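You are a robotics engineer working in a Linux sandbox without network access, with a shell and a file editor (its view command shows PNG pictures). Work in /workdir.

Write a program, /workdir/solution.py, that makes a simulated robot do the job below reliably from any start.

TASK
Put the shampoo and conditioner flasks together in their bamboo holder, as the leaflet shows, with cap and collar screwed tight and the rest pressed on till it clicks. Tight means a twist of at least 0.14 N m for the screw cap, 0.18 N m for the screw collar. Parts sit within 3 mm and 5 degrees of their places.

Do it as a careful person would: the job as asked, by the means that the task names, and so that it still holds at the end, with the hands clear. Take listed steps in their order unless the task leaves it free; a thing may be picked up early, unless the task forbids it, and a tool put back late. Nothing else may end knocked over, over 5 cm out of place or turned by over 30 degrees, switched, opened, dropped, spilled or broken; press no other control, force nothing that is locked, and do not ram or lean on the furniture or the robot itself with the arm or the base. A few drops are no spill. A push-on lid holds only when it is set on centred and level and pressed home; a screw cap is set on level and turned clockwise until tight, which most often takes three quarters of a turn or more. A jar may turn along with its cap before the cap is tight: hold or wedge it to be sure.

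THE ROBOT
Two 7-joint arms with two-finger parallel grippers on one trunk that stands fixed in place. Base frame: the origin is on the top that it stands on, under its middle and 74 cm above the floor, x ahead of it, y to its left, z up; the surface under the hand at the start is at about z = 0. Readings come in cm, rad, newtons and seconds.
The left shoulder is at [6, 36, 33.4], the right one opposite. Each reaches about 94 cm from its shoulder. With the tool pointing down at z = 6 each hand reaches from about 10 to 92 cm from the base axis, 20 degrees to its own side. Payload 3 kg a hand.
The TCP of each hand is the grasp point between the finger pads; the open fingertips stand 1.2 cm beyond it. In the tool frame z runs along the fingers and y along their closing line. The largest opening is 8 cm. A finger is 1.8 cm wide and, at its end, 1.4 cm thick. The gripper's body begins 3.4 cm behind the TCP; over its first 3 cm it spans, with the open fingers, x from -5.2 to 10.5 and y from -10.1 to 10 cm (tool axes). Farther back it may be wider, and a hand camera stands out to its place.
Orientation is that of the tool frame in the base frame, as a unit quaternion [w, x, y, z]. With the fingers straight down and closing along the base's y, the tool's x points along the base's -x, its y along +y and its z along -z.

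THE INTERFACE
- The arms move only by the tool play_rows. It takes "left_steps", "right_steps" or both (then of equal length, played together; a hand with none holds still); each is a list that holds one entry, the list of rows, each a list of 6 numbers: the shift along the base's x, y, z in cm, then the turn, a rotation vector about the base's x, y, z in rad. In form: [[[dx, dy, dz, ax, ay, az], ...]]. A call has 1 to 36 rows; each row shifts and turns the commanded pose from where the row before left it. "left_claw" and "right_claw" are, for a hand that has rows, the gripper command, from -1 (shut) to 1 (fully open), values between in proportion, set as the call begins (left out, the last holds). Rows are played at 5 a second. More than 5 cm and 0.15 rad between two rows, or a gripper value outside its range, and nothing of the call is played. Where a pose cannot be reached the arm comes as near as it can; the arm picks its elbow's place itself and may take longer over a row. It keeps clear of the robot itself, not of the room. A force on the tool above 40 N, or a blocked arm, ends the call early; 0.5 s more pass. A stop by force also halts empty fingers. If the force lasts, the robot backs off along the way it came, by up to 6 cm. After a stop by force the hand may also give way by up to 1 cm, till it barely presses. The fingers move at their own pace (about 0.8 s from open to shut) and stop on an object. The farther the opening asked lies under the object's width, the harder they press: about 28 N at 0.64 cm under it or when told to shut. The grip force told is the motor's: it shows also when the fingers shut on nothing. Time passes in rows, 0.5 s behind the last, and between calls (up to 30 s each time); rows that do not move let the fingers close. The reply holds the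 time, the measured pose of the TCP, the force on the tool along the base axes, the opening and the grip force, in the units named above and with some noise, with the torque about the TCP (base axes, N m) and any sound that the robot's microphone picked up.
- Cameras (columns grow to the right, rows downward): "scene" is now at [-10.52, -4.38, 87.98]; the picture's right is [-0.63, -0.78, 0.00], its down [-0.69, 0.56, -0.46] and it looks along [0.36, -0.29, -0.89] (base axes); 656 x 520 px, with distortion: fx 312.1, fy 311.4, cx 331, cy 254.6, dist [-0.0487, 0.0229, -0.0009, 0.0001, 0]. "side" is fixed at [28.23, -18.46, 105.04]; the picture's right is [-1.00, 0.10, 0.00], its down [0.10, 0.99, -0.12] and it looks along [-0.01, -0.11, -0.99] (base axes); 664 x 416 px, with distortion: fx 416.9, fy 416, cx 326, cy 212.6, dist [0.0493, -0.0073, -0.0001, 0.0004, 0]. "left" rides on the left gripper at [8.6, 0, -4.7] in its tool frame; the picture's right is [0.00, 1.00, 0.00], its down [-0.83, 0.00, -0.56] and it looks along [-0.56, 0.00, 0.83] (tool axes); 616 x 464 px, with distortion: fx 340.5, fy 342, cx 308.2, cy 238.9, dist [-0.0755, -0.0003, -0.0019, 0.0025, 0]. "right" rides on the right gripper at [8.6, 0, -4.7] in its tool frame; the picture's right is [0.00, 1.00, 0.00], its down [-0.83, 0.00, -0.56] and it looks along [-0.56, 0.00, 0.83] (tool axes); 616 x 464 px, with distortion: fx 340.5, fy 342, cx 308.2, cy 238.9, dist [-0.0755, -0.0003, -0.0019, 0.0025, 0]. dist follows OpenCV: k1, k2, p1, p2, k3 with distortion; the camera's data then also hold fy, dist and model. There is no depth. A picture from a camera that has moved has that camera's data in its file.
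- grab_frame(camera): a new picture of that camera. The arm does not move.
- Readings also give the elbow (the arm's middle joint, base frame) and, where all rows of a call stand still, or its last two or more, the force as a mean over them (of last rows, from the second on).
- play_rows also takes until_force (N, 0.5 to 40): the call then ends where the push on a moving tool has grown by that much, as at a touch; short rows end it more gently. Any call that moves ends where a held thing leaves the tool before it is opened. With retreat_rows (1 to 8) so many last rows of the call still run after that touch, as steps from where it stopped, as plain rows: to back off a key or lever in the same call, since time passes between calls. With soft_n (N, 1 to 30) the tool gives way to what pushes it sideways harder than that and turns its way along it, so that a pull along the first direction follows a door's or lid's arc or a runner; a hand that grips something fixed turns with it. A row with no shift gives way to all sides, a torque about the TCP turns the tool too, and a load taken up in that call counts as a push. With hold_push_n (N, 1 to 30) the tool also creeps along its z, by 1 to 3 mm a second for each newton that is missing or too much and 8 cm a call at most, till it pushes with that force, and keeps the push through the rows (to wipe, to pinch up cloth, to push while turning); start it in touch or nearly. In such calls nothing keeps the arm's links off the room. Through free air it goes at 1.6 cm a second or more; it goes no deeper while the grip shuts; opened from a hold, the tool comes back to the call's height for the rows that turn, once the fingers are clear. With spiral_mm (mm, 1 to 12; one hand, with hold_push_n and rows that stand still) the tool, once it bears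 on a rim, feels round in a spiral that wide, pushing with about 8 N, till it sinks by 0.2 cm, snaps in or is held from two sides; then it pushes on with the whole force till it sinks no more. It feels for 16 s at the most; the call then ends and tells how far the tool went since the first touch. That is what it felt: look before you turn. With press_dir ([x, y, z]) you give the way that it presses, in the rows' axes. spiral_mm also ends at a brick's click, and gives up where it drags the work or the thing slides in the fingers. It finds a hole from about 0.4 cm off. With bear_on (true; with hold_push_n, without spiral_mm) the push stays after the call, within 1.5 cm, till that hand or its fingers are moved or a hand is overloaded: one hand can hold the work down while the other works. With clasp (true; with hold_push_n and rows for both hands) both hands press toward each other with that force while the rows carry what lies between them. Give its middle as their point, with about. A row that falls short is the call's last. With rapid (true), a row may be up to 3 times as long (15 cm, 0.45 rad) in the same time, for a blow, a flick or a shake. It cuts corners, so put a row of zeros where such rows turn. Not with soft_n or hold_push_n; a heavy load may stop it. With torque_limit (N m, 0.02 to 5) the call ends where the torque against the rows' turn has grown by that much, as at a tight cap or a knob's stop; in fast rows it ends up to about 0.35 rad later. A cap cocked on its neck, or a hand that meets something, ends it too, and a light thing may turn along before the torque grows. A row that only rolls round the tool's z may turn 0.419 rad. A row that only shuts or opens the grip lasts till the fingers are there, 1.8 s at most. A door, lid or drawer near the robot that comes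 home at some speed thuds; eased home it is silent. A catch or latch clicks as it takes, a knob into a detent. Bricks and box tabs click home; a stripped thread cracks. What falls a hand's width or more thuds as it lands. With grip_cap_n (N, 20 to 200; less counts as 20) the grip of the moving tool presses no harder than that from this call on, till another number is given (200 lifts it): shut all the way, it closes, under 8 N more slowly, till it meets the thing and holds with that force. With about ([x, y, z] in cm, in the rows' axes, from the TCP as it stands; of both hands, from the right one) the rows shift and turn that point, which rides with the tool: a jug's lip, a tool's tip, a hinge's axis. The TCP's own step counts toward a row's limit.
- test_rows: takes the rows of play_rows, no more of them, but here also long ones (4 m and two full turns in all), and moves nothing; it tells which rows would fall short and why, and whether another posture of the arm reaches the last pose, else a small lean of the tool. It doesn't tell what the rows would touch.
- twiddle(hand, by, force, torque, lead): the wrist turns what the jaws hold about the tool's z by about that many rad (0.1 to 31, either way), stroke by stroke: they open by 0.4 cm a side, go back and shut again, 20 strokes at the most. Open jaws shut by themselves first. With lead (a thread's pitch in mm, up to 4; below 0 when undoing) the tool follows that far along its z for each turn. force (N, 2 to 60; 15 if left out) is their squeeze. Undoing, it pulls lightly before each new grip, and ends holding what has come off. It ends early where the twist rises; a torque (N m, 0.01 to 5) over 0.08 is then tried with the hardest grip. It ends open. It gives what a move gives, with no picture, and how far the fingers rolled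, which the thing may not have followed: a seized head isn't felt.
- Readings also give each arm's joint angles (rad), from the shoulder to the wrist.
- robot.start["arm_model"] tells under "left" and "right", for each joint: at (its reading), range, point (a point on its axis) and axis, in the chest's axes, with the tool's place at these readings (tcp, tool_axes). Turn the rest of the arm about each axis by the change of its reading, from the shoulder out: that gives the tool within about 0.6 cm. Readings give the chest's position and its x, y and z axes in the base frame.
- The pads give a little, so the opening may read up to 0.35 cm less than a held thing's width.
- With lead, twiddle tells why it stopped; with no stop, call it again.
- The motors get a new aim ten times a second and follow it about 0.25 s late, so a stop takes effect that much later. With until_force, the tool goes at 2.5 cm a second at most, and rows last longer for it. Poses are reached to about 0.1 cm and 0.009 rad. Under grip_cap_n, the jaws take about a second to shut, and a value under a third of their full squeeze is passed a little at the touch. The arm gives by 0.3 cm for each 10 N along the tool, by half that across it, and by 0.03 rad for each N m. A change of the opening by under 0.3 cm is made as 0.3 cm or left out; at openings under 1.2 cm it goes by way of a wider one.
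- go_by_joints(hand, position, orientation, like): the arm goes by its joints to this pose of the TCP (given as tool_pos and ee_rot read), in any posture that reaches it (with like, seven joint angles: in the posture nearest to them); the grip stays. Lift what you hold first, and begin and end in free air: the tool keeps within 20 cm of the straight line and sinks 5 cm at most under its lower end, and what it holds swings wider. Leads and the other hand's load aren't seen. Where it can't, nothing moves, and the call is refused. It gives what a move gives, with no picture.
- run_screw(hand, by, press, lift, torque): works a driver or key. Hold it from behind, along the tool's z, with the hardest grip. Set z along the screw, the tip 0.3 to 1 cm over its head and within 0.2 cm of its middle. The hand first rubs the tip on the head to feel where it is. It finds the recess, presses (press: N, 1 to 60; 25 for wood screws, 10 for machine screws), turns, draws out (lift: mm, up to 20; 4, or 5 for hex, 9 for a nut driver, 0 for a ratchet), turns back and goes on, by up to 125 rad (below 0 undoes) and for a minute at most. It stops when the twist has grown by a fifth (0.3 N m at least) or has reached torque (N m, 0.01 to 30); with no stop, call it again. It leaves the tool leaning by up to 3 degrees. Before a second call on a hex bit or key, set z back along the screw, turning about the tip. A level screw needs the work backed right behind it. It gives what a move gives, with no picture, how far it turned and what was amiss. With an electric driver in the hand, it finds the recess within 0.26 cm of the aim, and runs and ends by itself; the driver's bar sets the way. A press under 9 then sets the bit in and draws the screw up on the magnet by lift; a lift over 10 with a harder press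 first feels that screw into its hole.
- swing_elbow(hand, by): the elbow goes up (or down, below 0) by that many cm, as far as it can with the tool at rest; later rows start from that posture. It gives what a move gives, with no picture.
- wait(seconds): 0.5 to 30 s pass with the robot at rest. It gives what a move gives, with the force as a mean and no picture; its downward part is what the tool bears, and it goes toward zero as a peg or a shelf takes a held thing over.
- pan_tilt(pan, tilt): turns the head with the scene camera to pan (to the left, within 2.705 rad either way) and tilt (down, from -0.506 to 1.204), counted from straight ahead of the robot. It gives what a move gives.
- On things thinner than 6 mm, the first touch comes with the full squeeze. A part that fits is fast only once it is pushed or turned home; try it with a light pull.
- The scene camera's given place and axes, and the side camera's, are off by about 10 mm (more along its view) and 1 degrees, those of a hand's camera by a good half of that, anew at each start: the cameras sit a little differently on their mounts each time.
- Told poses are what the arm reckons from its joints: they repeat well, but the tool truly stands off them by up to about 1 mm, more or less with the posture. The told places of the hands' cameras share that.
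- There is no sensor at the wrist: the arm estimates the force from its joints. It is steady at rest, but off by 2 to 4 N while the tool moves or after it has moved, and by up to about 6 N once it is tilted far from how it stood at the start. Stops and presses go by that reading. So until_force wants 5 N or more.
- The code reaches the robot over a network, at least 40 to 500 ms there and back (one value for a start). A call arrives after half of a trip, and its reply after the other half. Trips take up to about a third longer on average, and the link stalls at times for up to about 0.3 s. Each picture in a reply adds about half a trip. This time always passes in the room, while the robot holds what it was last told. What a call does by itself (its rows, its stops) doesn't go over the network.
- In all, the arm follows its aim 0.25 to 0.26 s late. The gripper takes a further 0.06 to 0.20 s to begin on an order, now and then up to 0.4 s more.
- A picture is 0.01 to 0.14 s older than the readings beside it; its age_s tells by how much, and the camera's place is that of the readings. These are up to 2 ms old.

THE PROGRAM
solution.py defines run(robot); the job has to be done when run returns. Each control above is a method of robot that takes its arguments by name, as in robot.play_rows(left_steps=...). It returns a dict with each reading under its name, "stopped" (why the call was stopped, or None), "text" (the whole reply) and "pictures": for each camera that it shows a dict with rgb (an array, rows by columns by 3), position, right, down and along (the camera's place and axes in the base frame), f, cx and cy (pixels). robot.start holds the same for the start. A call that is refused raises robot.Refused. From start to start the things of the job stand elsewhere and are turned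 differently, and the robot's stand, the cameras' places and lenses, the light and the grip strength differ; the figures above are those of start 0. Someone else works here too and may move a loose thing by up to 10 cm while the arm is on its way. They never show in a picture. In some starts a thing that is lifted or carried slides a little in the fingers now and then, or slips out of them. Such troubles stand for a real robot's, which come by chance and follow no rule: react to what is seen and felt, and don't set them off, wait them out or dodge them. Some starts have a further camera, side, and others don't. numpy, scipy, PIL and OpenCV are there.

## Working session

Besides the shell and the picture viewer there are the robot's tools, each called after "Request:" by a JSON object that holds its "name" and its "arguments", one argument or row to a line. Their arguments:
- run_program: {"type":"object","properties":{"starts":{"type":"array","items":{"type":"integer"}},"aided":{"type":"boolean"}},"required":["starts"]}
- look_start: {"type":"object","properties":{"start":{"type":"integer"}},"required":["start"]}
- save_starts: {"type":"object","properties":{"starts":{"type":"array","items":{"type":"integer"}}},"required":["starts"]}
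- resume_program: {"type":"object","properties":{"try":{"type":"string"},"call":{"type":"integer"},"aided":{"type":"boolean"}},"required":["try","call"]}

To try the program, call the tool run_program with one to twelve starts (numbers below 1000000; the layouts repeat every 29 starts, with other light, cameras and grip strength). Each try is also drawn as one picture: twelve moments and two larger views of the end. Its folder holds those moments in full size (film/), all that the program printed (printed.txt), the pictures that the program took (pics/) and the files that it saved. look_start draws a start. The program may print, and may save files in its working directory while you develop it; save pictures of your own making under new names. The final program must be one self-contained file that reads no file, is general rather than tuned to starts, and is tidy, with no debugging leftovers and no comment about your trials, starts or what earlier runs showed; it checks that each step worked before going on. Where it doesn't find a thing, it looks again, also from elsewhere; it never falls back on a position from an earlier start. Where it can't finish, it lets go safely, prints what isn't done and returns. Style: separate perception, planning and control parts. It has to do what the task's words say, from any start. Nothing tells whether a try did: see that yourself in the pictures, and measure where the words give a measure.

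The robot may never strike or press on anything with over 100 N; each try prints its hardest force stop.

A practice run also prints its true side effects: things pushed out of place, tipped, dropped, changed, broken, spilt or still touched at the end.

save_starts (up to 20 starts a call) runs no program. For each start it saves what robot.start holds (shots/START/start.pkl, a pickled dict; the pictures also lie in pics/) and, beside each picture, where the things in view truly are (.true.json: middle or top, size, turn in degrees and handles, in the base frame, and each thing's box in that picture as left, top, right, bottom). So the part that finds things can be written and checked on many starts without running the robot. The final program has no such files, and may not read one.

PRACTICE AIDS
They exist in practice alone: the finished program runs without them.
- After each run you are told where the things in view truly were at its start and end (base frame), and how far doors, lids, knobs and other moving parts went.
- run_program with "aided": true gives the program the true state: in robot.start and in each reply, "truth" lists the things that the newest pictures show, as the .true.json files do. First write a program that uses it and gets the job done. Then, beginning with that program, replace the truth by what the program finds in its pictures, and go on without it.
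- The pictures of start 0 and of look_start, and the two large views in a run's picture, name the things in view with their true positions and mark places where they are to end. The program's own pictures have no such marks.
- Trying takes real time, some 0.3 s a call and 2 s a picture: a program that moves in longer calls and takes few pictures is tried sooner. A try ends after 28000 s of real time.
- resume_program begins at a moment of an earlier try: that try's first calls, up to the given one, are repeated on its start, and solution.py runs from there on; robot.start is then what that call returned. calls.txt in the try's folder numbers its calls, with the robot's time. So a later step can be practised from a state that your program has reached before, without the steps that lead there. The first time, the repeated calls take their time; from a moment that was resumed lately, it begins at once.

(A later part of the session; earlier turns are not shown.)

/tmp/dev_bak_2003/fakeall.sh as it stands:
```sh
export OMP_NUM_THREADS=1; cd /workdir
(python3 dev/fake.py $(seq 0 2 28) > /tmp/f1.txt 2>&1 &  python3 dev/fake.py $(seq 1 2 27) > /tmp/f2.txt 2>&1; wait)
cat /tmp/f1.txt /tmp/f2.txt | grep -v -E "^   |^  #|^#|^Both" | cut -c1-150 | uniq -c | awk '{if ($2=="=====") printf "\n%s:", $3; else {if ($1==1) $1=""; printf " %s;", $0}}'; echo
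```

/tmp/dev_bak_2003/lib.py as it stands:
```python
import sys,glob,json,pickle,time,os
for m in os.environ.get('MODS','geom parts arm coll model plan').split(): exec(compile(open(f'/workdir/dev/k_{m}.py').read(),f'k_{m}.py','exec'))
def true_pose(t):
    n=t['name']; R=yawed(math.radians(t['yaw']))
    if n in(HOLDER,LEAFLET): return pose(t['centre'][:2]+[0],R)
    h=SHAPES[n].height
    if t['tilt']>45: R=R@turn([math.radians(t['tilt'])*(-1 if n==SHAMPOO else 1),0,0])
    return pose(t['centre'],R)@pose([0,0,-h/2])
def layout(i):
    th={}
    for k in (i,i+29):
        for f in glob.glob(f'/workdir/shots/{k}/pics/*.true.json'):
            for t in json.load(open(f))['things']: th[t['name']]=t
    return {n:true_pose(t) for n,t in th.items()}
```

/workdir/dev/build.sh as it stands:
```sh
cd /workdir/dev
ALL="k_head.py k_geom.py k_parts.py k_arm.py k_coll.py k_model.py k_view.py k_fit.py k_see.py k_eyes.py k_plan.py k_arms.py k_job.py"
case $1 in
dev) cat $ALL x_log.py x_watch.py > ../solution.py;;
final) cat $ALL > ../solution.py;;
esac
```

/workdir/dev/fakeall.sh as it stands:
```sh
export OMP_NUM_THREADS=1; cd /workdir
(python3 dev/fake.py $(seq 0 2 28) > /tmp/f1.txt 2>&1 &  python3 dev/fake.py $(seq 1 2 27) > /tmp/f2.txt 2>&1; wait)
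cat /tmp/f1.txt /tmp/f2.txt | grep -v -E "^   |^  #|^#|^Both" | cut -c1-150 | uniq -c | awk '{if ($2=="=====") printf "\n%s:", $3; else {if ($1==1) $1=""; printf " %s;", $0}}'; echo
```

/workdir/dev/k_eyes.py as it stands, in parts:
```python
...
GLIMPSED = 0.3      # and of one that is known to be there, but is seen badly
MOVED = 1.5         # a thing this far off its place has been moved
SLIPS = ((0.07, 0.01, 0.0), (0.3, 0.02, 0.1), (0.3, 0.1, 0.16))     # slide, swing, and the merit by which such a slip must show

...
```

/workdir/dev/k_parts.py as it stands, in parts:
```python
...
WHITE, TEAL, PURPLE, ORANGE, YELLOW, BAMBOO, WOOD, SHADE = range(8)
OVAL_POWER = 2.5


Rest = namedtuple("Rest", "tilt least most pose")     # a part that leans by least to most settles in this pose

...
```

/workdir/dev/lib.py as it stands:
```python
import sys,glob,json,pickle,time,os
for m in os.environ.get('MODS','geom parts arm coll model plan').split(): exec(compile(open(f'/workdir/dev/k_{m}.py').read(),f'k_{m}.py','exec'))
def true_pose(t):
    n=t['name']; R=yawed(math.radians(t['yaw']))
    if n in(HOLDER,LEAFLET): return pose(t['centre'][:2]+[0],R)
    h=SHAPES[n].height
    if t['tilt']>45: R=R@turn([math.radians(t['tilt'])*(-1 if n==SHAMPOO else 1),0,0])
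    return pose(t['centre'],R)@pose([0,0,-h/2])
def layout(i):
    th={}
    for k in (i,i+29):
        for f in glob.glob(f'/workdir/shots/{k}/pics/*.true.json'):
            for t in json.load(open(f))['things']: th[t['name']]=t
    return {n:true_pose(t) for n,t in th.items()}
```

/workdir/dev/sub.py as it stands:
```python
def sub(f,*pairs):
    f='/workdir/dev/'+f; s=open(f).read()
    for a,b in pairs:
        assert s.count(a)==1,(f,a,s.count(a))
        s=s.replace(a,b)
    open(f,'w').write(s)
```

```bash
cd /workdir; cat dev/fake.py | head -40; cat dev/x_eyes.py
```

```text
"""Kinematic stand-in for the robot: catches planning errors before a real try."""
import sys,json,pickle,glob,os
os.system('true')
D='/workdir/dev/'
exec(''.join(open(D+f+'.py').read() for f in 'k_geom k_parts k_arm k_coll k_model k_plan x_eyes k_arms k_job x_log'.split()))
src=open(D+'lib.py').read(); exec(src[src.index('def true_pose'):])
class Fake:
    offline=True
    class Refused(Exception): pass
    def __init__(s,n):
        s.start=pickle.load(open(f'/workdir/shots/{n}/start.pkl','rb')); s.s=dict(s.start); s.s['text']=''; s.P=layout(n); s.held=None; s.on={}
        if os.environ.get('TUMBLE'):
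            rg=np.random.default_rng(n+int(os.environ['TUMBLE']))
            for k in rg.permutation(10)[:3]:
                m=STEPS[k].name; sh=SHAPES[m]; r=sh.rests[1+rg.integers(len(sh.rests)-1)] if k>1 else sh.rests[1]
                for _ in range(50):
                    T=pose(middle_of(m,s.P[m])*[1,1,0],yawed(rg.uniform(0,7)))@r.pose; pts=apply(T,sh.hull)
                    if min(so.distance(pts).min() for so in [x for o,X in s.P.items() if o!=m for x in solids_of(o,X)]+CAMERA_MAST+ARM_FEET)>.3: s.P[m]=T; print('TUMBLED',m,round(math.degrees(r.tilt))); break
        s.q={h:np.array(s.s[h+'_joint angles']) for h in HANDS}; s.scene=s.start['pictures']['scene']
        for h in HANDS: s.set(h,s.q[h])
    def set(s,h,q):
        s.q[h]=np.array(q); T=tool_at(h,q); s.s[h+'_joint angles']=list(q); s.s[h+'_tool_pos']=T[:3,3].round(2).tolist(); s.s[h+'_ee_rot']=np.roll(Rotation.from_matrix(T[:3,:3]).as_quat(),1).tolist()
        if s.held and s.held[0]==h: s.P[s.held[1]]=T@s.held[2]
    def out(s,dt,**k): s.s['t']=round(s.s['t']+dt,1); return dict(s.s,**k)
    def go_by_joints(s,hand,like,**k): d=abs(s.q[hand]-like).max(); s.set(hand,like); return s.out(1.2+d*1.2)
    def play_rows(s,**k):
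        text=''; stopped=None
        for h in HANDS:
            if h+'_steps' not in k: continue
            rows=k[h+'_steps'][0]; assert len(rows)<=36; T=tool_at(h,s.q[h])
            for r in rows:
                assert np.linalg.norm(r[:3])<=5 and np.linalg.norm(r[3:])<=.15,r
                T=stepped(T,np.array(r))
            if 'until_force' in k and k['until_force']<=7: T=shifted(T,(.3 if k['until_force']==6 else .5)*UP); stopped='force'
            if 'hold_push_n' in k and k['hold_push_n']>20: text='heard: snap'
            w=[s.q[h]]; X=tool_at(h,s.q[h])
            for r in rows[:-1]:
                X=stepped(X,np.array(r)); w=w if w is None else follow(h,w[-1],X)
            w=w if w is None else follow(h,w[-1],T)
            if w is None: print('FAKE: short',T[:3,3].round(1),s.q[h].round(2)); stopped='short'; continue


import pickle
class View:
    def coverage(s,P): return 1.0*(np.linalg.norm(P-s.spot,axis=1)<20)
class Eyes:
    """truth-based stand-in"""
    def __init__(s,world): s.world=world; s.mounts={}; s.log=[]
    def forget(s,n): s.world.lose(n)
    def view(s,camera,picture,joints,tool,opening):
        v=View(); v.camera=camera; t=LAST['reply'].get('truth') or []; t=t['things'] if isinstance(t,dict) else t
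        v.truth={a['name']:a for a in t}; v.joints=joints; v.opening=opening
        p,a=np.array(picture['position']),np.array(picture['along']); v.spot=p-a*p[2]/a[2]
        C=pose(p,np.c_[picture['right'],picture['down'],picture['along']])
        v.tool=None if camera=='scene' else LAST['job'].arms.tool(camera)
        v.rec=dict(camera=camera,picture=picture,joints=joints,opening=opening,tool=v.tool,truth=v.truth,poses=dict(s.world.poses),bases=dict(s.world.bases),held=LAST['job'].held,asked=[],call=LAST['n'])
        s.log.append(v.rec); return v
    def true(s,t,like=None):
        if 'T' in t: return t['T'].copy() if like is None else nearest_likeness(SHAPES[t['name']],t['T'],like)
        n=t['name']; R=yawed(math.radians(t['yaw']))
        if n in(HOLDER,LEAFLET): return pose(t['centre'][:2]+[0],R)
        if t['tilt']>45: R=R@turn([math.radians(t['tilt'])*(-1 if n==SHAMPOO else 1),0,0])
        T=pose(t['centre'],R)@pose([0,0,-SHAPES[n].height/2])
        if t['tilt']<3 and T[2,3]<.2: T[2,3]=0
        return T if like is None else nearest_likeness(SHAPES[n],T,like)
    def discover(s,v,names):
        v.rec['asked'].append(('discover',list(names)))
        found=[n for n in names if n in v.truth]
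        for n in found: s.world.put(n,s.true(v.truth[n]))
        return found
    def review(s,v,subject=None,held=None,strict=False):
        v.rec['asked'].append(('review',subject)); moved=[]
        for n,t in v.truth.items():
            if n==held or (n in s.world.bases and n!=subject): continue
            if n in s.world.missing(): s.world.put(n,s.true(t)); continue
            old=s.world.poses[n]; T=s.true(t,old if n in SHAPES else None); g=pose_gap(old,T)
            if np.linalg.norm(g[:3])>1.5 and n!=subject: moved.append(n); print('MOVED',n,g.round(1))
            if n==subject or n in moved: s.world.put(n,T)
        if subject and subject not in v.truth: print('   subject not in truth',subject)
        return moved
    def calibrate(s,views):
        views[-1].rec['asked'].append(('calibrate',[v.rec['call'] for v in views])); s.mounts[views[0].camera]=np.eye(4); return True
    def locate_held(s,v,name):
        v.rec['asked'].append(('held',name))
        if name not in v.truth: return None
        T=s.world.poses[name]; d=np.array(v.truth[name]['centre'])-middle_of(name,T); print('   in hand',name,(v.tool[:3,:3].T@d).round(2),v.truth[name]['tilt'],round(math.degrees(tilt_of(T))))
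        return shifted(T,d)
    def rise_on_seat(s,v,step):
        v.rec['asked'].append(('rise',step.name))
        if step.name not in v.truth: return None
        t=v.truth[step.name]; d=s.true(t)[:3,3]-s.world.seat(step)[:3,3]; print('   on seat',step.name,d.round(2),t['tilt'],t['yaw'],t['foot_top_z'])
        return None if np.linalg.norm(d[:2])>1 else d[2]
```

```bash
cd /workdir/dev; python3 - <<'E'
from sub import sub
sub('k_eyes.py',("MOVED = 1.5         # a thing this far off its place has been moved\n",""))
sub('k_parts.py',("OVAL_POWER = 2.5\n\n\n","OVAL_POWER = 2.5\nMOVED = 1.5         # a thing this far off its place has been moved\n\n"))
E
cd ..; bash dev/build.sh dev; bash dev/fakeall.sh
```

```text
0:  FELL 9->0;  FELL 0->90;  FELL 6->0;  cpu 42 robot time 740.2 views 0 calls 413;
2:  FELL 3->0;  cpu 37 robot time 617.3 views 0 calls 332;
4:  FELL 0->90;  FELL 6->0;  cpu 37 robot time 677.9 views 0 calls 369;
6:       2 FELL 0->90;  cpu 38 robot time 659.2 views 0 calls 358;
8:  FELL 0->90;  FELL 6->0;  cpu 43 robot time 673.4 views 0 calls 378;
10:  shampoo flask: no clear route for the left arm;  FELL 10->0;  FELL 7->0;  cpu 42 robot time 788.4 views 0 calls 430;
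12:  FELL 0->90;  FELL 9->0;  FELL 0->90;  cpu 37 robot time 655.4 views 0 calls 370;
14:  FELL 0->90;  FELL 3->0;  cpu 24 robot time 565.4 views 0 calls 306;
16:  FELL 9->0;  cpu 24 robot time 585.9 views 0 calls 316;
18:       2 FELL 0->90;  FELL 6->0;  cpu 39 robot time 700.3 views 0 calls 386;
20:  FELL 10->0;  FELL 0->90;  short flask top: no clear route for the right arm;  cpu 41 robot time 644.3 views 0 calls 350;
22:  FELL 10->0;  FELL 7->0;  cpu 27 robot time 674.7 views 0 calls 354;
24:  FELL 3->0;  FELL 7->0;  cpu 35 robot time 711.4 views 0 calls 382;
26:       2 FELL 0->90;  cpu 31 robot time 561.4 views 0 calls 312;
28:  FELL 6->0;  cpu 66 robot time 669.2 views 0 calls 369;
1:  FELL 0->90;  cpu 29 robot time 604.5 views 0 calls 331;
3:       2 FELL 0->90;  cpu 42 robot time 724.9 views 0 calls 401;
5:  FELL 0->90;  cpu 25 robot time 627.4 views 0 calls 341;
7:  FELL 0->90;  cpu 38 robot time 667.3 views 0 calls 362;
9:  FELL 0->90;  cpu 59 robot time 729.1 views 0 calls 416;
11:  FELL 0->90;  FELL 5->0;  FELL 6->0;  cpu 65 robot time 754.3 views 0 calls 413;
13:  FELL 0->90;  cpu 31 robot time 557.0 views 0 calls 304;
15:  FELL 5->90;  FELL 0->90;  FELL 15->0;  cpu 59 robot time 770.0 views 0 calls 432;
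17:  FELL 12->0;  cpu 39 robot time 687.8 views 0 calls 376;
19:  FELL 0->90;  FELL 9->0;  cpu 31 robot time 586.5 views 0 calls 330;
21:  FELL 9->0;  FELL 0->90;  cpu 43 robot time 670.2 views 0 calls 372;
23:  FELL 10->0;  cpu 32 robot time 719.3 views 0 calls 399;
25:  FELL 0->90;  cpu 31 robot time 605.2 views 0 calls 333;
27:  FELL 9->0;  cpu 37 robot time 713.7 views 0 calls 399;
```

Request:
{"name": "run_program", "arguments": {
  "starts": [128,129,130,133,135,136,137,139,140,141,142,143],
  "aided": true
}}

```text
start 128: the program ran to its end; ended at 1128 s after 537 calls; force stops 0; side effects: none; picture: runs/019_start128/film.png
truly, at the start (base frame, cm): flask holder middle [31.8, -14.1, 2.1], turned -122.0 degrees; shampoo flask middle [47.5, -23.7, 7.6], turned -45.0 degrees; conditioner flask middle [42.8, -29.9, 7.6], turned 22.0 degrees; inner vial middle [50.3, -17.2, 2.4], turned 103.0 degrees; neck plug middle [32.6, -33.3, 0.9], turned -56.0 degrees; screw cap middle [36.3, -26.2, 1.2], turned -116.0 degrees; oval compartment middle [8.4, -12.5, 2.1], turned -57.0 degrees; short flask top middle [19.2, 4.8, 1.2], turned 160.0 degrees; nozzle insert middle [27.1, -38.4, 1.0], turned -72.0 degrees; screw collar middle [32.1, -49.8, 0.9], turned -169.0 degrees; tall flask top middle [22.5, -46.3, 2.1], turned -40.0 degrees; leaflet middle [55.7, -1.5, 13.3], turned -41.0 degrees
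truly, at the end (base frame, cm): flask holder middle [31.8, -14.1, 2.1], turned -122.0 degrees; shampoo flask middle [34.9, -9.9, 8.9], turned -122.0 degrees; conditioner flask middle [29.3, -18.7, 8.9], turned 60.0 degrees; inner vial middle [29.4, -18.7, 15.1], turned -43.0 degrees; neck plug middle [34.9, -9.9, 16.4], turned -28.0 degrees; screw cap middle [34.9, -9.9, 16.4], turned -89.0 degrees; oval compartment middle [34.9, -9.9, 16.8], turned -122.0 degrees; short flask top middle [34.9, -9.9, 19.3], turned -123.0 degrees; nozzle insert middle [29.4, -18.7, 17.9], turned -20.0 degrees; screw collar middle [29.3, -18.7, 16.0], turned -86.0 degrees; tall flask top middle [29.3, -18.7, 17.3], turned -120.0 degrees
tall flask top: the tall flask top did not go on
tall flask top: the tall flask top did not go on
Both flasks are put together in their holder.
cpu 117 robot time 1125.8 views 97 calls 534
BAD 0 LOST 0 REFUSED 0 again ['press_again neck plug', 'press_again tall flask top'] CHECK ok

start 129: the program ran to its end; ended at 871 s after 424 calls; force stops 1, the hardest at 40 N; side effects: none; picture: runs/019_start129/film.png
truly, at the start (base frame, cm): flask holder middle [32.9, 23.7, 2.1], turned -134.0 degrees; shampoo flask middle [44.3, 36.5, 7.6], turned 146.0 degrees; conditioner flask middle [15.4, -9.1, 7.6], turned -106.0 degrees; inner vial middle [5.4, 17.7, 2.4], turned -26.0 degrees; neck plug middle [49.6, 27.7, 0.9], turned -28.0 degrees; screw cap middle [38.6, 8.2, 1.2], turned 3.0 degrees; oval compartment middle [63.9, 31.0, 2.1], turned -66.0 degrees; short flask top middle [20.7, 27.1, 1.2], turned 147.0 degrees; nozzle insert middle [34.0, 5.5, 1.0], turned 138.0 degrees; screw collar middle [23.8, 11.5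, 0.9], turned -73.0 degrees; tall flask top middle [15.3, 4.6, 2.1], turned -44.0 degrees; leaflet middle [56.4, -1.4, 13.3], turned -147.0 degrees
truly, at the end (base frame, cm): flask holder middle [32.9, 23.7, 2.1], turned -134.0 degrees; shampoo flask middle [36.9, 27.1, 8.9], turned -133.0 degrees; conditioner flask middle [29.6, 19.7, 8.9], turned 44.0 degrees; inner vial middle [29.6, 19.8, 15.1], turned -20.0 degrees; neck plug middle [36.9, 27.1, 16.4], turned -56.0 degrees; screw cap middle [36.9, 27.1, 16.4], turned 39.0 degrees; oval compartment middle [36.9, 27.1, 16.8], turned -133.0 degrees; short flask top middle [36.9, 27.1, 19.3], turned -133.0 degrees; nozzle insert middle [29.6, 19.8, 17.9], turned 175.0 degrees; screw collar middle [29.6, 19.7, 16.0], turned -82.0 degrees; tall flask top middle [29.6, 19.7, 17.3], turned -137.0 degrees
screw collar: things have moved about the screw collar
tall flask top: the tall flask top slipped out of the fingers
tall flask top: the tall flask top slipped out of the fingers
tall flask top: the tall flask top slipped out of the fingers
Both flasks are put together in their holder.
cpu 99 robot time 870.5 views 82 calls 421
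BAD 1 LOST 1 REFUSED 0 again [] CHECK ok

start 130: the program ran to its end; ended at 833 s after 332 calls; force stops 0; side effects: none; picture: runs/019_start130/film.png
truly, at the start (base frame, cm): flask holder middle [34.5, -22.1, 2.1], turned -47.0 degrees; shampoo flask middle [42.8, -9.2, 7.6], turned -165.0 degrees; conditioner flask middle [40.9, -42.6, 7.6], turned 94.0 degrees; inner vial middle [20.5, -9.4, 2.4], turned 160.0 degrees; neck plug middle [22.3, 7.1, 0.9], turned 169.0 degrees; screw cap middle [9.6, -7.8, 1.2], turned 89.0 degrees; oval compartment middle [28.0, -32.1, 2.1], turned 150.0 degrees; short flask top middle [27.8, -1.6, 1.2], turned 145.0 degrees; nozzle insert middle [18.7, -22.8, 1.0], turned -132.0 degrees; screw collar middle [51.4, -47.1, 0.9], turned -88.0 degrees; tall flask top middle [61.7, -35.2, 2.1], turned 169.0 degrees; leaflet middle [56.1, 1.6, 13.3], turned -44.0 degrees
truly, at the end (base frame, cm): flask holder middle [34.5, -22.1, 2.1], turned -47.0 degrees; shampoo flask middle [31.3, -18.0, 8.9], turned -47.0 degrees; conditioner flask middle [38.4, -25.5, 8.9], turned -47.0 degrees; inner vial middle [38.4, -25.5, 15.1], turned 132.0 degrees; neck plug middle [31.3, -18.0, 16.4], turned -134.0 degrees; screw cap middle [31.3, -18.0, 16.4], turned -179.0 degrees; oval compartment middle [31.3, -18.0, 16.8], turned -47.0 degrees; short flask top middle [31.3, -18.0, 19.3], turned 133.0 degrees; nozzle insert middle [38.4, -25.5, 17.9], turned -156.0 degrees; screw collar middle [38.4, -25.5, 16.0], turned -125.0 degrees; tall flask top middle [38.4, -25.5, 17.3], turned -46.0 degrees
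Both flasks are put together in their holder.
cpu 78 robot time 830.4 views 60 calls 329
BAD 0 LOST 0 REFUSED 0 again [] CHECK ok

start 133: the program ran to its end; ended at 920 s after 440 calls; force stops 0; side effects: none; picture: runs/019_start133/film.png
truly, at the start (base frame, cm): flask holder middle [36.8, -23.1, 2.1], turned -45.0 degrees; shampoo flask middle [29.5, 0.1, 7.6], turned 49.0 degrees; conditioner flask middle [53.1, -28.1, 7.6], turned 34.0 degrees; inner vial middle [47.7, -55.2, 2.4], turned -90.0 degrees; neck plug middle [47.5, -20.9, 0.9], turned -37.0 degrees; screw cap middle [23.6, 6.4, 1.2], turned -104.0 degrees; oval compartment middle [18.4, -11.2, 2.1], turned 138.0 degrees; short flask top middle [15.1, -23.5, 1.2], turned -12.0 degrees; nozzle insert middle [27.5, -44.1, 1.0], turned -94.0 degrees; screw collar middle [38.8, -45.3, 0.9], turned 0.0 degrees; tall flask top middle [28.6, -34.1, 2.1], turned 146.0 degrees; leaflet middle [55.3, 0.7, 13.3], turned -48.0 degrees
truly, at the end (base frame, cm): flask holder middle [36.8, -23.1, 2.1], turned -45.0 degrees; shampoo flask middle [33.4, -19.2, 8.9], turned 137.0 degrees; conditioner flask middle [40.9, -26.5, 8.9], turned -45.0 degrees; inner vial middle [40.9, -26.5, 15.1], turned 148.0 degrees; neck plug middle [33.4, -19.2, 16.4], turned -22.0 degrees; screw cap middle [33.4, -19.2, 16.4], turned 7.0 degrees; oval compartment middle [33.4, -19.2, 16.8], turned -42.0 degrees; short flask top middle [33.4, -19.2, 19.3], turned -41.0 degrees; nozzle insert middle [40.9, -26.5, 17.9], turned 4.0 degrees; screw collar middle [40.9, -26.5, 16.0], turned 53.0 degrees; tall flask top middle [40.9, -26.5, 17.3], turned -45.0 degrees
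nozzle insert: the nozzle insert slipped out of the fingers
Both flasks are put together in their holder.
cpu 102 robot time 918.5 views 79 calls 437
BAD 0 LOST 0 REFUSED 0 again ['press_again neck plug'] CHECK ok

start 135: the program ran to its end; ended at 857 s after 372 calls; force stops 0; side effects: none; picture: runs/019_start135/film.png
truly, at the start (base frame, cm): flask holder middle [33.9, -22.6, 2.1], turned -45.0 degrees; shampoo flask middle [32.5, -5.2, 7.6], turned -35.0 degrees; conditioner flask middle [31.6, -39.9, 7.6], turned 1.0 degrees; inner vial middle [45.8, -33.2, 2.4], turned 12.0 degrees; neck plug middle [10.8, -6.2, 0.9], turned 75.0 degrees; screw cap middle [40.3, -8.8, 1.2], turned 116.0 degrees; oval compartment middle [19.5, -8.0, 2.1], turned 51.0 degrees; short flask top middle [19.9, -25.3, 1.2], turned -83.0 degrees; nozzle insert middle [26.8, -31.1, 1.0], turned -58.0 degrees; screw collar middle [51.4, -21.6, 0.9], turned -50.0 degrees; tall flask top middle [58.6, -34.2, 2.1], turned -83.0 degrees; leaflet middle [61.2, -3.9, 13.3], turned -42.0 degrees
truly, at the end (base frame, cm): flask holder middle [33.9, -22.6, 2.1], turned -45.0 degrees; shampoo flask middle [30.5, -18.7, 8.9], turned -44.0 degrees; conditioner flask middle [38.0, -26.0, 8.9], turned -46.0 degrees; inner vial middle [38.0, -26.1, 15.1], turned 104.0 degrees; neck plug middle [30.5, -18.7, 16.4], turned -135.0 degrees; screw cap middle [30.5, -18.7, 16.4], turned 107.0 degrees; oval compartment middle [30.5, -18.7, 16.8], turned -44.0 degrees; short flask top middle [30.5, -18.7, 19.3], turned -44.0 degrees; nozzle insert middle [38.0, -26.1, 17.9], turned 18.0 degrees; screw collar middle [38.0, -26.0, 16.0], turned 17.0 degrees; tall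 flask top middle [38.0, -26.0, 17.3], turned -46.0 degrees
Both flasks are put together in their holder.
cpu 98 robot time 854.0 views 69 calls 369
BAD 0 LOST 0 REFUSED 0 again [] CHECK ok

start 136: the program ran to its end; ended at 1018 s after 488 calls; force stops 1, the hardest at 62 N; side effects: none; picture: runs/019_start136/film.png
truly, at the start (base frame, cm): flask holder middle [36.2, 22.2, 2.1], turned -118.0 degrees; shampoo flask middle [59.6, 27.8, 7.6], turned 18.0 degrees; conditioner flask middle [22.3, -4.0, 7.6], turned -85.0 degrees; inner vial middle [20.8, 12.9, 2.4], turned -105.0 degrees; neck plug middle [37.8, 56.1, 0.9], turned -152.0 degrees; screw cap middle [31.5, 33.0, 1.2], turned 64.0 degrees; oval compartment middle [44.7, 43.8, 2.1], turned 123.0 degrees; short flask top middle [22.0, 37.4, 1.2], turned 116.0 degrees; nozzle insert middle [27.5, 6.4, 1.0], turned 66.0 degrees; screw collar middle [40.4, 5.2, 0.9], turned 85.0 degrees; tall flask top middle [14.7, 20.0, 2.1], turned -176.0 degrees; leaflet middle [57.0, -1.2, 13.3], turned -130.0 degrees
truly, at the end (base frame, cm): flask holder middle [36.2, 22.2, 2.1], turned -118.0 degrees; shampoo flask middle [39.0, 26.6, 8.9], turned 62.0 degrees; conditioner flask middle [34.1, 17.4, 8.9], turned 60.0 degrees; inner vial middle [34.1, 17.4, 15.1], turned -149.0 degrees; neck plug middle [39.0, 26.6, 16.4], turned -67.0 degrees; screw cap middle [39.0, 26.6, 16.4], turned -173.0 degrees; oval compartment middle [39.0, 26.6, 16.8], turned 62.0 degrees; short flask top middle [39.0, 26.6, 19.3], turned 62.0 degrees; nozzle insert middle [34.1, 17.4, 17.9], turned 71.0 degrees; screw collar middle [34.1, 17.4, 16.0], turned -165.0 degrees; tall flask top middle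 [34.1, 17.4, 17.3], turned 60.0 degrees
oval compartment: the oval compartment slipped out of the fingers
Both flasks are put together in their holder.
cpu 114 robot time 1016.8 views 87 calls 485
BAD 0 LOST 0 REFUSED 0 again [] CHECK ok

start 137: the program ran to its end; ended at 868 s after 459 calls; force stops 0; side effects: none; picture: runs/019_start137/film.png
truly, at the start (base frame, cm): flask holder middle [35.4, 24.9, 2.1], turned -136.0 degrees; shampoo flask middle [55.1, 30.5, 7.6], turned -175.0 degrees; conditioner flask middle [24.1, 32.3, 7.6], turned 147.0 degrees; inner vial middle [24.6, 9.8, 2.4], turned 62.0 degrees; neck plug middle [27.7, 43.9, 0.9], turned -172.0 degrees; screw cap middle [48.8, 47.9, 1.2], turned 53.0 degrees; oval compartment middle [38.1, 12.8, 2.1], turned 77.0 degrees; short flask top middle [41.9, 42.9, 1.2], turned -20.0 degrees; nozzle insert middle [31.7, -8.3, 1.0], turned -149.0 degrees; screw collar middle [32.7, 40.2, 0.9], turned -174.0 degrees; tall flask top middle [17.0, 19.1, 2.1], turned 122.0 degrees; leaflet middle [59.7, 4.2, 13.3], turned -132.0 degrees
truly, at the end (base frame, cm): flask holder middle [35.4, 24.9, 2.1], turned -136.0 degrees; shampoo flask middle [39.4, 28.1, 8.9], turned -136.0 degrees; conditioner flask middle [32.0, 21.0, 8.9], turned 45.0 degrees; inner vial middle [32.0, 21.0, 15.1], turned 82.0 degrees; neck plug middle [39.4, 28.1, 16.4], turned -91.0 degrees; screw cap middle [39.4, 28.1, 16.4], turned 72.0 degrees; oval compartment middle [39.4, 28.1, 16.8], turned 44.0 degrees; short flask top middle [39.4, 28.1, 19.3], turned 44.0 degrees; nozzle insert middle [32.0, 21.0, 17.9], turned -176.0 degrees; screw collar middle [32.0, 21.0, 16.0], turned 89.0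 degrees; tall flask top middle [32.0, 21.0, 17.3], turned -134.0 degrees
shampoo flask: the shampoo flask slipped out of the fingers
screw collar: the screw collar slipped out of the fingers
Both flasks are put together in their holder.
cpu 111 robot time 868.1 views 83 calls 456
BAD 1 LOST 2 REFUSED 1 again [] CHECK ok

start 139: the program ran to its end; ended at 979 s after 503 calls; force stops 0; side effects: none; picture: runs/019_start139/film.png
truly, at the start (base frame, cm): flask holder middle [30.3, -14.2, 2.1], turned 141.0 degrees; shampoo flask middle [35.6, -4.1, 7.6], turned 126.0 degrees; conditioner flask middle [44.1, -39.9, 7.6], turned -167.0 degrees; inner vial middle [59.0, -28.6, 2.4], turned -59.0 degrees; neck plug middle [12.8, -10.9, 0.9], turned -17.0 degrees; screw cap middle [24.6, 6.5, 1.2], turned -54.0 degrees; oval compartment middle [15.1, 0.9, 2.1], turned 75.0 degrees; short flask top middle [18.3, -30.4, 1.2], turned -169.0 degrees; nozzle insert middle [51.5, -33.2, 1.0], turned -41.0 degrees; screw collar middle [37.9, -33.4, 0.9], turned -54.0 degrees; tall flask top middle [24.4, -43.8, 2.1], turned 53.0 degrees; leaflet middle [57.1, -0.8, 13.3], turned -52.0 degrees
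truly, at the end (base frame, cm): flask holder middle [30.3, -14.2, 2.1], turned 141.0 degrees; shampoo flask middle [34.1, -17.8, 8.9], turned 142.0 degrees; conditioner flask middle [26.0, -11.3, 8.9], turned -39.0 degrees; inner vial middle [25.9, -11.3, 15.1], turned 170.0 degrees; neck plug middle [34.1, -17.8, 16.4], turned 112.0 degrees; screw cap middle [34.1, -17.8, 16.4], turned -46.0 degrees; oval compartment middle [34.1, -17.8, 16.8], turned -38.0 degrees; short flask top middle [34.1, -17.8, 19.3], turned 142.0 degrees; nozzle insert middle [25.9, -11.3, 17.9], turned -22.0 degrees; screw collar middle [26.0, -11.3, 16.0], turned 138.0 degrees; tall flask top middle [26.0, -11.3, 17.3], turned 141.0 degrees
inner vial: the inner vial slipped out of the fingers
screw collar: things have moved about the screw collar
oval compartment: the oval compartment slipped out of the fingers
short flask top: the short flask top is not in the grip as it should be
Both flasks are put together in their holder.
cpu 113 robot time 978.2 views 93 calls 500
BAD 2 LOST 2 REFUSED 0 again [] CHECK ok

start 140: the program ran to its end; ended at 1010 s after 419 calls; force stops 0; side effects: none; picture: runs/019_start140/film.png
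truly, at the start (base frame, cm): flask holder middle [34.6, -26.5, 2.1], turned -46.0 degrees; shampoo flask middle [21.0, -15.7, 7.6], turned 146.0 degrees; conditioner flask middle [56.5, -24.9, 7.6], turned 143.0 degrees; inner vial middle [26.0, -35.5, 2.4], turned -158.0 degrees; neck plug middle [0.8, -17.5, 0.9], turned 120.0 degrees; screw cap middle [23.0, -7.0, 1.2], turned 132.0 degrees; oval compartment middle [13.3, 4.4, 2.1], turned 146.0 degrees; short flask top middle [30.6, 0.2, 1.2], turned 143.0 degrees; nozzle insert middle [36.5, -43.4, 1.0], turned 138.0 degrees; screw collar middle [54.1, -38.1, 0.9], turned -116.0 degrees; tall flask top middle [37.2, -13.0, 2.1], turned 87.0 degrees; leaflet middle [59.0, -0.4, 13.3], turned -40.0 degrees
truly, at the end (base frame, cm): flask holder middle [34.6, -26.5, 2.1], turned -46.0 degrees; shampoo flask middle [31.3, -22.6, 8.9], turned 136.0 degrees; conditioner flask middle [38.5, -30.0, 8.9], turned -46.0 degrees; inner vial middle [38.5, -30.0, 15.1], turned -86.0 degrees; neck plug middle [31.3, -22.6, 16.4], turned 106.0 degrees; screw cap middle [31.3, -22.6, 16.4], turned 157.0 degrees; oval compartment middle [31.3, -22.6, 16.8], turned 136.0 degrees; short flask top middle [31.3, -22.6, 19.3], turned 137.0 degrees; screw collar middle [38.5, -30.0, 16.0], turned -58.0 degrees; tall flask top middle [38.5, -30.0, 17.3], turned -46.0 degrees
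Both flasks are put together in their holder.
cpu 112 robot time 1006.9 views 78 calls 416
BAD 0 LOST 0 REFUSED 0 again ['press_again neck plug'] CHECK nozzle insert unseen

start 141: the program did not end by itself; ended at 653 s after 312 calls; force stops 0; side effects: none; picture: runs/019_start141/film.png
truly, at the start (base frame, cm): flask holder middle [26.0, -21.6, 2.1], turned 46.0 degrees; shampoo flask middle [9.4, -6.8, 7.6], turned -95.0 degrees; conditioner flask middle [43.6, -44.8, 7.6], turned 64.0 degrees; inner vial middle [50.9, -27.3, 2.4], turned 12.0 degrees; neck plug middle [34.7, -42.4, 0.9], turned -114.0 degrees; screw cap middle [18.9, 0.6, 1.2], turned -94.0 degrees; oval compartment middle [11.4, -16.9, 2.1], turned 36.0 degrees; short flask top middle [39.5, -35.7, 1.2], turned -48.0 degrees; nozzle insert middle [52.8, -41.1, 1.0], turned 116.0 degrees; screw collar middle [38.2, -7.9, 0.9], turned -43.0 degrees; tall flask top middle [67.8, -30.5, 2.1], turned 83.0 degrees; leaflet middle [50.5, 5.1, 13.3], turned -33.0 degrees
truly, at the end (base frame, cm): flask holder middle [26.0, -21.6, 2.1], turned 46.0 degrees; shampoo flask middle [22.1, -25.0, 8.9], turned 47.0 degrees; conditioner flask middle [29.4, -17.6, 8.9], turned 45.0 degrees; inner vial middle [29.4, -17.6, 15.1], turned -14.0 degrees; neck plug middle [22.1, -25.0, 16.4], turned -52.0 degrees; screw cap middle [22.1, -25.0, 16.4], turned -47.0 degrees; oval compartment middle [49.3, -19.8, 2.1], turned -48.0 degrees; short flask top middle [39.5, -35.7, 1.2], turned -48.0 degrees; nozzle insert middle [29.4, -17.6, 17.9], turned 118.0 degrees; screw collar middle [29.4, -17.6, 16.0], turned -4.0 degrees; tall flask top middle [67.8, -30.5, 2.1],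 turned 83.0 degrees; leaflet middle [50.5, 5.1, 13.3], turned -33.0 degrees

start 142: the program ran to its end; ended at 757 s after 370 calls; force stops 0; side effects: none; picture: runs/019_start142/film.png
truly, at the start (base frame, cm): flask holder middle [29.1, -9.0, 2.1], turned 38.0 degrees; shampoo flask middle [42.6, -22.3, 7.6], turned -19.0 degrees; conditioner flask middle [46.5, -32.8, 7.6], turned 34.0 degrees; inner vial middle [43.9, -12.6, 2.4], turned -123.0 degrees; neck plug middle [31.9, -27.7, 0.9], turned 1.0 degrees; screw cap middle [18.7, -2.1, 1.2], turned 22.0 degrees; oval compartment middle [5.9, -8.8, 2.1], turned -107.0 degrees; short flask top middle [20.7, 8.5, 1.2], turned -24.0 degrees; nozzle insert middle [24.3, -33.5, 1.0], turned 154.0 degrees; screw collar middle [35.9, -46.6, 0.9], turned 139.0 degrees; tall flask top middle [39.5, -39.4, 2.1], turned -148.0 degrees; leaflet middle [58.8, -6.7, 13.3], turned -47.0 degrees
truly, at the end (base frame, cm): flask holder middle [29.1, -9.0, 2.1], turned 38.0 degrees; shampoo flask middle [24.8, -11.9, 8.9], turned -142.0 degrees; conditioner flask middle [33.0, -5.5, 8.9], turned 38.0 degrees; inner vial middle [33.0, -5.4, 15.1], turned 124.0 degrees; neck plug middle [24.8, -11.9, 16.4], turned -6.0 degrees; screw cap middle [24.8, -11.9, 16.4], turned -41.0 degrees; oval compartment middle [24.8, -11.9, 16.8], turned -142.0 degrees; short flask top middle [24.8, -11.9, 19.3], turned -143.0 degrees; nozzle insert middle [33.0, -5.4, 17.9], turned -152.0 degrees; tall flask top middle [33.0, -5.5, 17.3], turned 39.0 degrees
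Both flasks are put together in their holder.
cpu 96 robot time 754.9 views 71 calls 367
BAD 0 LOST 0 REFUSED 0 again ['press_again neck plug'] CHECK screw collar unseen

start 143: the program ran to its end; ended at 1172 s after 470 calls; force stops 0; side effects: none; picture: runs/019_start143/film.png
truly, at the start (base frame, cm): flask holder middle [36.0, 25.6, 2.1], turned -138.0 degrees; shampoo flask middle [44.8, 15.2, 7.6], turned 116.0 degrees; conditioner flask middle [17.5, 24.6, 7.6], turned 60.0 degrees; inner vial middle [13.8, 1.9, 2.4], turned 155.0 degrees; neck plug middle [63.0, 37.2, 0.9], turned -49.0 degrees; screw cap middle [35.7, 50.1, 1.2], turned 108.0 degrees; oval compartment middle [59.3, 50.6, 2.1], turned -173.0 degrees; short flask top middle [54.1, 34.5, 1.2], turned -148.0 degrees; nozzle insert middle [6.6, 22.0, 1.0], turned 90.0 degrees; screw collar middle [39.8, 42.1, 0.9], turned -48.0 degrees; tall flask top middle [22.1, 5.4, 2.1], turned 91.0 degrees; leaflet middle [57.8, -0.2, 13.3], turned -130.0 degrees
truly, at the end (base frame, cm): flask holder middle [36.0, 25.6, 2.1], turned -138.0 degrees; shampoo flask middle [40.1, 28.9, 8.9], turned 41.0 degrees; conditioner flask middle [32.3, 21.9, 8.9], turned -138.0 degrees; inner vial middle [32.3, 21.9, 15.1], turned -166.0 degrees; neck plug middle [40.1, 28.9, 16.4], turned 126.0 degrees; screw cap middle [40.1, 28.9, 16.4], turned 145.0 degrees; oval compartment middle [40.1, 28.9, 16.8], turned -138.0 degrees; short flask top middle [40.1, 28.9, 19.3], turned -139.0 degrees; nozzle insert middle [32.3, 21.9, 17.9], turned 74.0 degrees; screw collar middle [32.3, 21.9, 16.0], turned -115.0 degrees; tall flask top middle [32.3, 21.9, 17.3], turned 42.0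 degrees
shampoo flask: the shampoo flask slipped out of the fingers
screw cap: things have moved about the screw cap
Both flasks are put together in their holder.
cpu 119 robot time 1168.2 views 91 calls 467
BAD 4 LOST 2 REFUSED 0 again ['press_again neck plug'] CHECK ok
```

```bash
cd /workdir; ls -la runs/019_start141 runs/019_start141/pics | head -30; tail -12 runs/019_start141/calls.txt; cat runs/019_start141/printed.txt | tail; ls runs/019_start141/pics | tail -4
```

```text
runs/019_start141:
total 1580
drwxr-xr-x  4 agent agent    4096 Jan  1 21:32 .
drwxr-xr-x 55 agent agent    4096 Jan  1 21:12 ..
-rw-r--r--  1 agent agent    6973 Jan  1  1970 calls.txt
drwxr-xr-x  2 agent agent    4096 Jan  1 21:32 film
-rw-r--r--  1 agent agent 1446697 Jan  1  1970 film.png
drwxr-xr-x  2 agent agent    4096 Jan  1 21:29 pics
-rw-r--r--  1 agent agent       0 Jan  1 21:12 printed.txt
-rw-r--r--  1 agent agent  142027 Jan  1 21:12 solution.py

runs/019_start141/pics:
total 24452
drwxr-xr-x 2 agent agent   4096 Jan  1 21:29 .
drwxr-xr-x 4 agent agent   4096 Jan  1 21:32 ..
-rw-r--r-- 1 agent agent    272 Jan  1  1970 000_left.json
-rw-r--r-- 1 agent agent 387662 Jan  1  1970 000_left.png
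-rw-r--r-- 1 agent agent    273 Jan  1  1970 000_right.json
-rw-r--r-- 1 agent agent 420953 Jan  1  1970 000_right.png
-rw-r--r-- 1 agent agent    272 Jan  1  1970 000_scene.json
-rw-r--r-- 1 agent agent 590262 Jan  1  1970 000_scene.png
-rw-r--r-- 1 agent agent    275 Jan  1  1970 000_side.json
-rw-r--r-- 1 agent agent 414830 Jan  1  1970 000_side.png
-rw-r--r-- 1 agent agent    273 Jan  1  1970 002_scene.json
-rw-r--r-- 1 agent agent 590790 Jan  1  1970 002_scene.png
-rw-r--r-- 1 agent agent    272 Jan  1  1970 007_scene.json
-rw-r--r-- 1 agent agent 586913 Jan  1  1970 007_scene.png
-rw-r--r-- 1 agent agent    279 Jan  1  1970 009_left.json
-rw-r--r-- 1 agent agent 360585 Jan  1  1970 009_left.png
-rw-r--r-- 1 agent agent    276 Jan  1  1970 012_left.json
301 632.8 s go_by_joints
302 636.5 s go_by_joints
303 637.8 s play_rows
304 640.6 s go_by_joints
305 640.6 s grab_frame
306 642.7 s play_rows
307 645.3 s play_rows
308 645.4 s grab_frame
309 647.8 s play_rows
310 648.5 s play_rows
311 649.9 s play_rows
312 652.6 s play_rows
346_right.json
346_right.png
349_right.json
349_right.png
```

View /workdir/runs/019_start141/film.png

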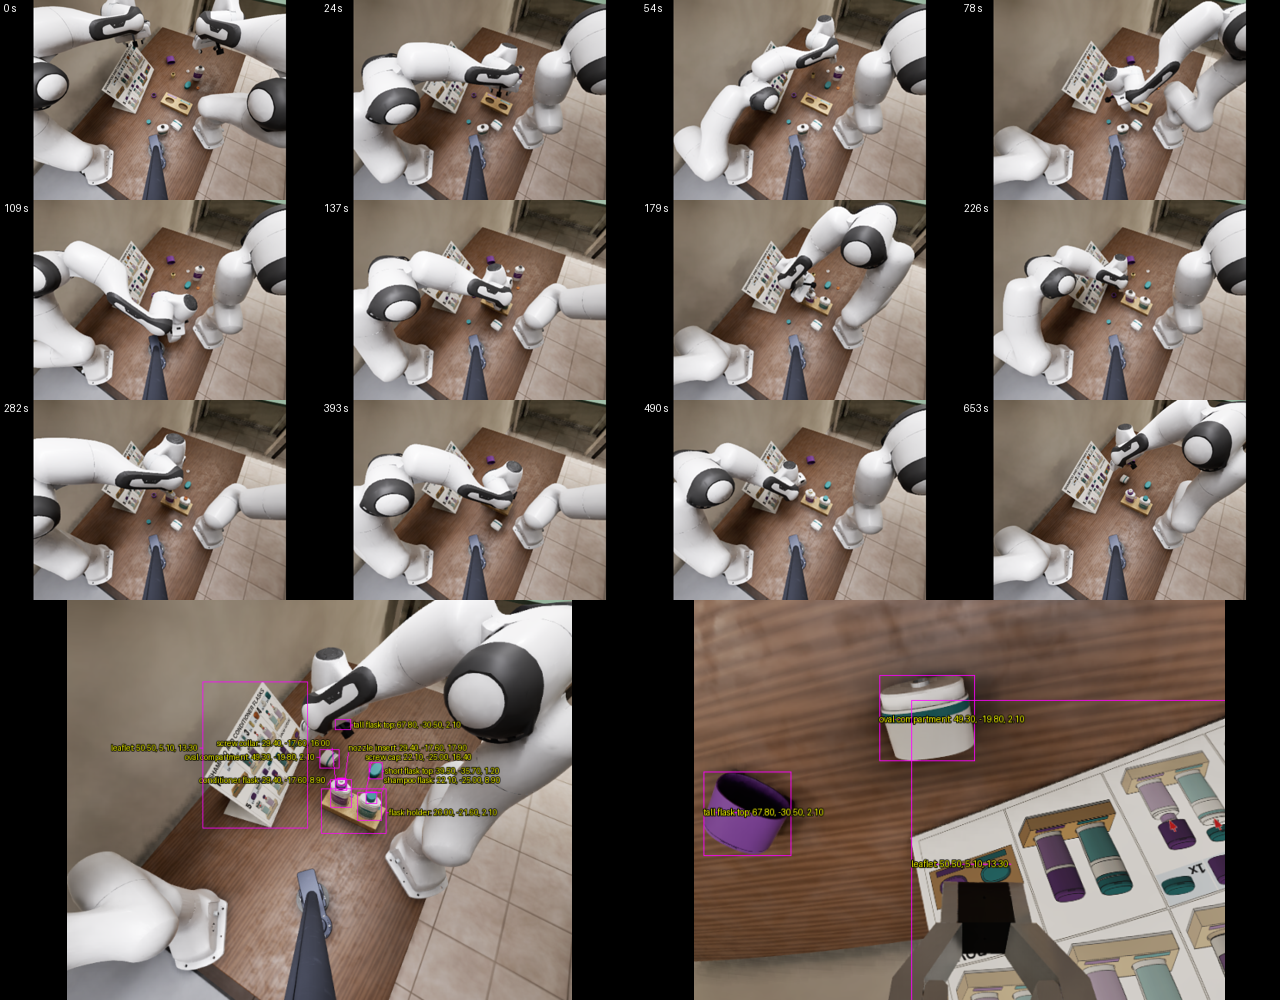

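```bash
cd /workdir; for d in runs/019_*; do echo $d $(stat -c %y $d/solution.py | cut -c12-19) $(stat -c %y $d/pics | cut -c12-19) $(stat -c %y $d/film | cut -c12-19) $(stat -c %y $d | cut -c12-19); done; free -m; nproc; dmesg 2>/dev/null | tail -5; sed -n '/^def plan_route/,$p' dev/k_coll.py
```

```text
runs/019_start128 21:12:18 21:43:08 21:43:34 21:43:34
runs/019_start129 21:11:40 21:36:31 21:36:53 21:36:53
runs/019_start130 21:11:59 21:35:29 21:35:51 21:35:51
runs/019_start133 21:12:19 21:37:40 21:38:03 21:38:03
runs/019_start135 21:12:19 21:36:01 21:36:23 21:36:23
runs/019_start136 21:11:40 21:40:08 21:40:33 21:40:33
runs/019_start137 21:11:40 21:37:07 21:37:30 21:37:30
runs/019_start139 21:11:59 21:39:31 21:39:55 21:39:55
runs/019_start140 21:11:58 21:38:52 21:39:16 21:39:16
runs/019_start141 21:12:15 21:29:42 21:32:08 21:32:08
runs/019_start142 21:11:58 21:34:53 21:35:14 21:35:14
runs/019_start143 21:11:39 21:41:34 21:42:02 21:42:02
               total        used        free      shared  buff/cache   available
Mem:            3984         366        3576          13         266        3617
Swap:              0           0           0
2
def plan_route(space, start, goal, tool):
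    """Postures that lead from start to goal by straight moves of the joints, well clear of things; or None."""
    wide, fair, narrow = (Router(space, start, goal, tool, margin) for margin in (2.5, 1.5, 0.7))
    return wide.hop() or fair.hop() or wide.search(120) or fair.search(120) or narrow.hop() or narrow.search(400)


class Router:
    """Finds ways between two postures that keep a margin; less is let pass near the ends."""

    def __init__(self, space, start, goal, tool, margin):
        self.space, self.ends, self.tool, self.margin = space, np.array([start, goal]), tool, margin
        self.end_gap = np.minimum(space.full_gap(self.ends, tool) - 0.25, margin)
        self.end_place = link_frames(space.hand, self.ends)[:, 8, :3, 3]

    def blocked(self, way):
        places = link_frames(self.space.hand, way)[:, 8, :3, 3]
        away = np.linalg.norm(places[:, None] - self.end_place, axis=-1)
        needed = np.minimum((self.end_gap + self.margin * away / 20).min(1), self.margin)
        return self.space.full_gap(way, self.tool) < needed

    def advance(self, a, b):
        """The posture up to which the straight way from a to b is clear: b itself, one short of it, or None."""
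        way = np.linspace(a, b, max(3, int(np.abs(a - b).max() / 0.035)))
        for first in range(0, len(way), 16):
            blocked = self.blocked(way[first:first + 16])
            if blocked.any():
                last = first + blocked.argmax() - 3
                return way[last] if last > 2 else None
        return b

    def hop(self):
        """The straight way, or one over things: up from the start and down to the goal."""
        start, goal = self.ends
        if self.advance(start, goal) is goal:
            return [goal]
        tools = [tool_at(self.space.hand, end) for end in self.ends]
        for height in np.arange(min(self.end_place[:, 2]) + 4, max(self.end_place[:, 2]) + 22, 4):
            rises = [follow(self.space.hand, end, shifted(T, max(0, height - T[2, 3]) * UP), 4)
                     for end, T in zip(self.ends, tools)]
            if all(rise is not None for rise in rises):
                way = [start, rises[0][-1], rises[1][-1], goal]
                if all(self.advance(a, b) is b for a, b in zip(way, way[1:])):
                    return self.shortened(way)
        return None

    def search(self, effort):
        """Grows a tree of postures from either end till they meet."""
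        start, goal = self.ends
        random, trees = np.random.default_rng(effort), [[(start, None)], [(goal, None)]]
        for attempt in range(effort):
            share = random.uniform(0, 0.6)
            aim = (1 - share) * self.ends[attempt % 2] + share * self.ends[1 - attempt % 2]
            aim = aim + random.normal(0, 0.1 + attempt / 300, 7)
            aim[[1, 3]] -= random.uniform(0, 0.5, 2)
            aim, tips = np.clip(aim, JOINT_LOW + 0.15, JOINT_HIGH - 0.15), {}
            for side in (attempt % 2, 1 - attempt % 2):
                parent = min(trees[side], key=lambda node: np.linalg.norm(node[0] - aim))
                reached = self.advance(parent[0], aim)
                if reached is None:
                    break
                tips[side] = (reached, parent)
                trees[side].append(tips[side])
                if len(tips) == 2 and reached is aim:
                    return self.shortened(self.branch(tips[0])[::-1] + self.branch(tips[1])[1:])
                aim = reached
        return None

    def branch(self, node):
        return [] if node is None else [node[0]] + self.branch(node[1])

    def shortened(self, way):
        kept = [0]
        while kept[-1] < len(way) - 1:
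            kept.append(next(k for k in range(len(way) - 1, kept[-1], -1)
                             if k == kept[-1] + 1 or self.advance(way[kept[-1]], way[k]) is way[k]))
        return [way[k] for k in kept[1:]]
```

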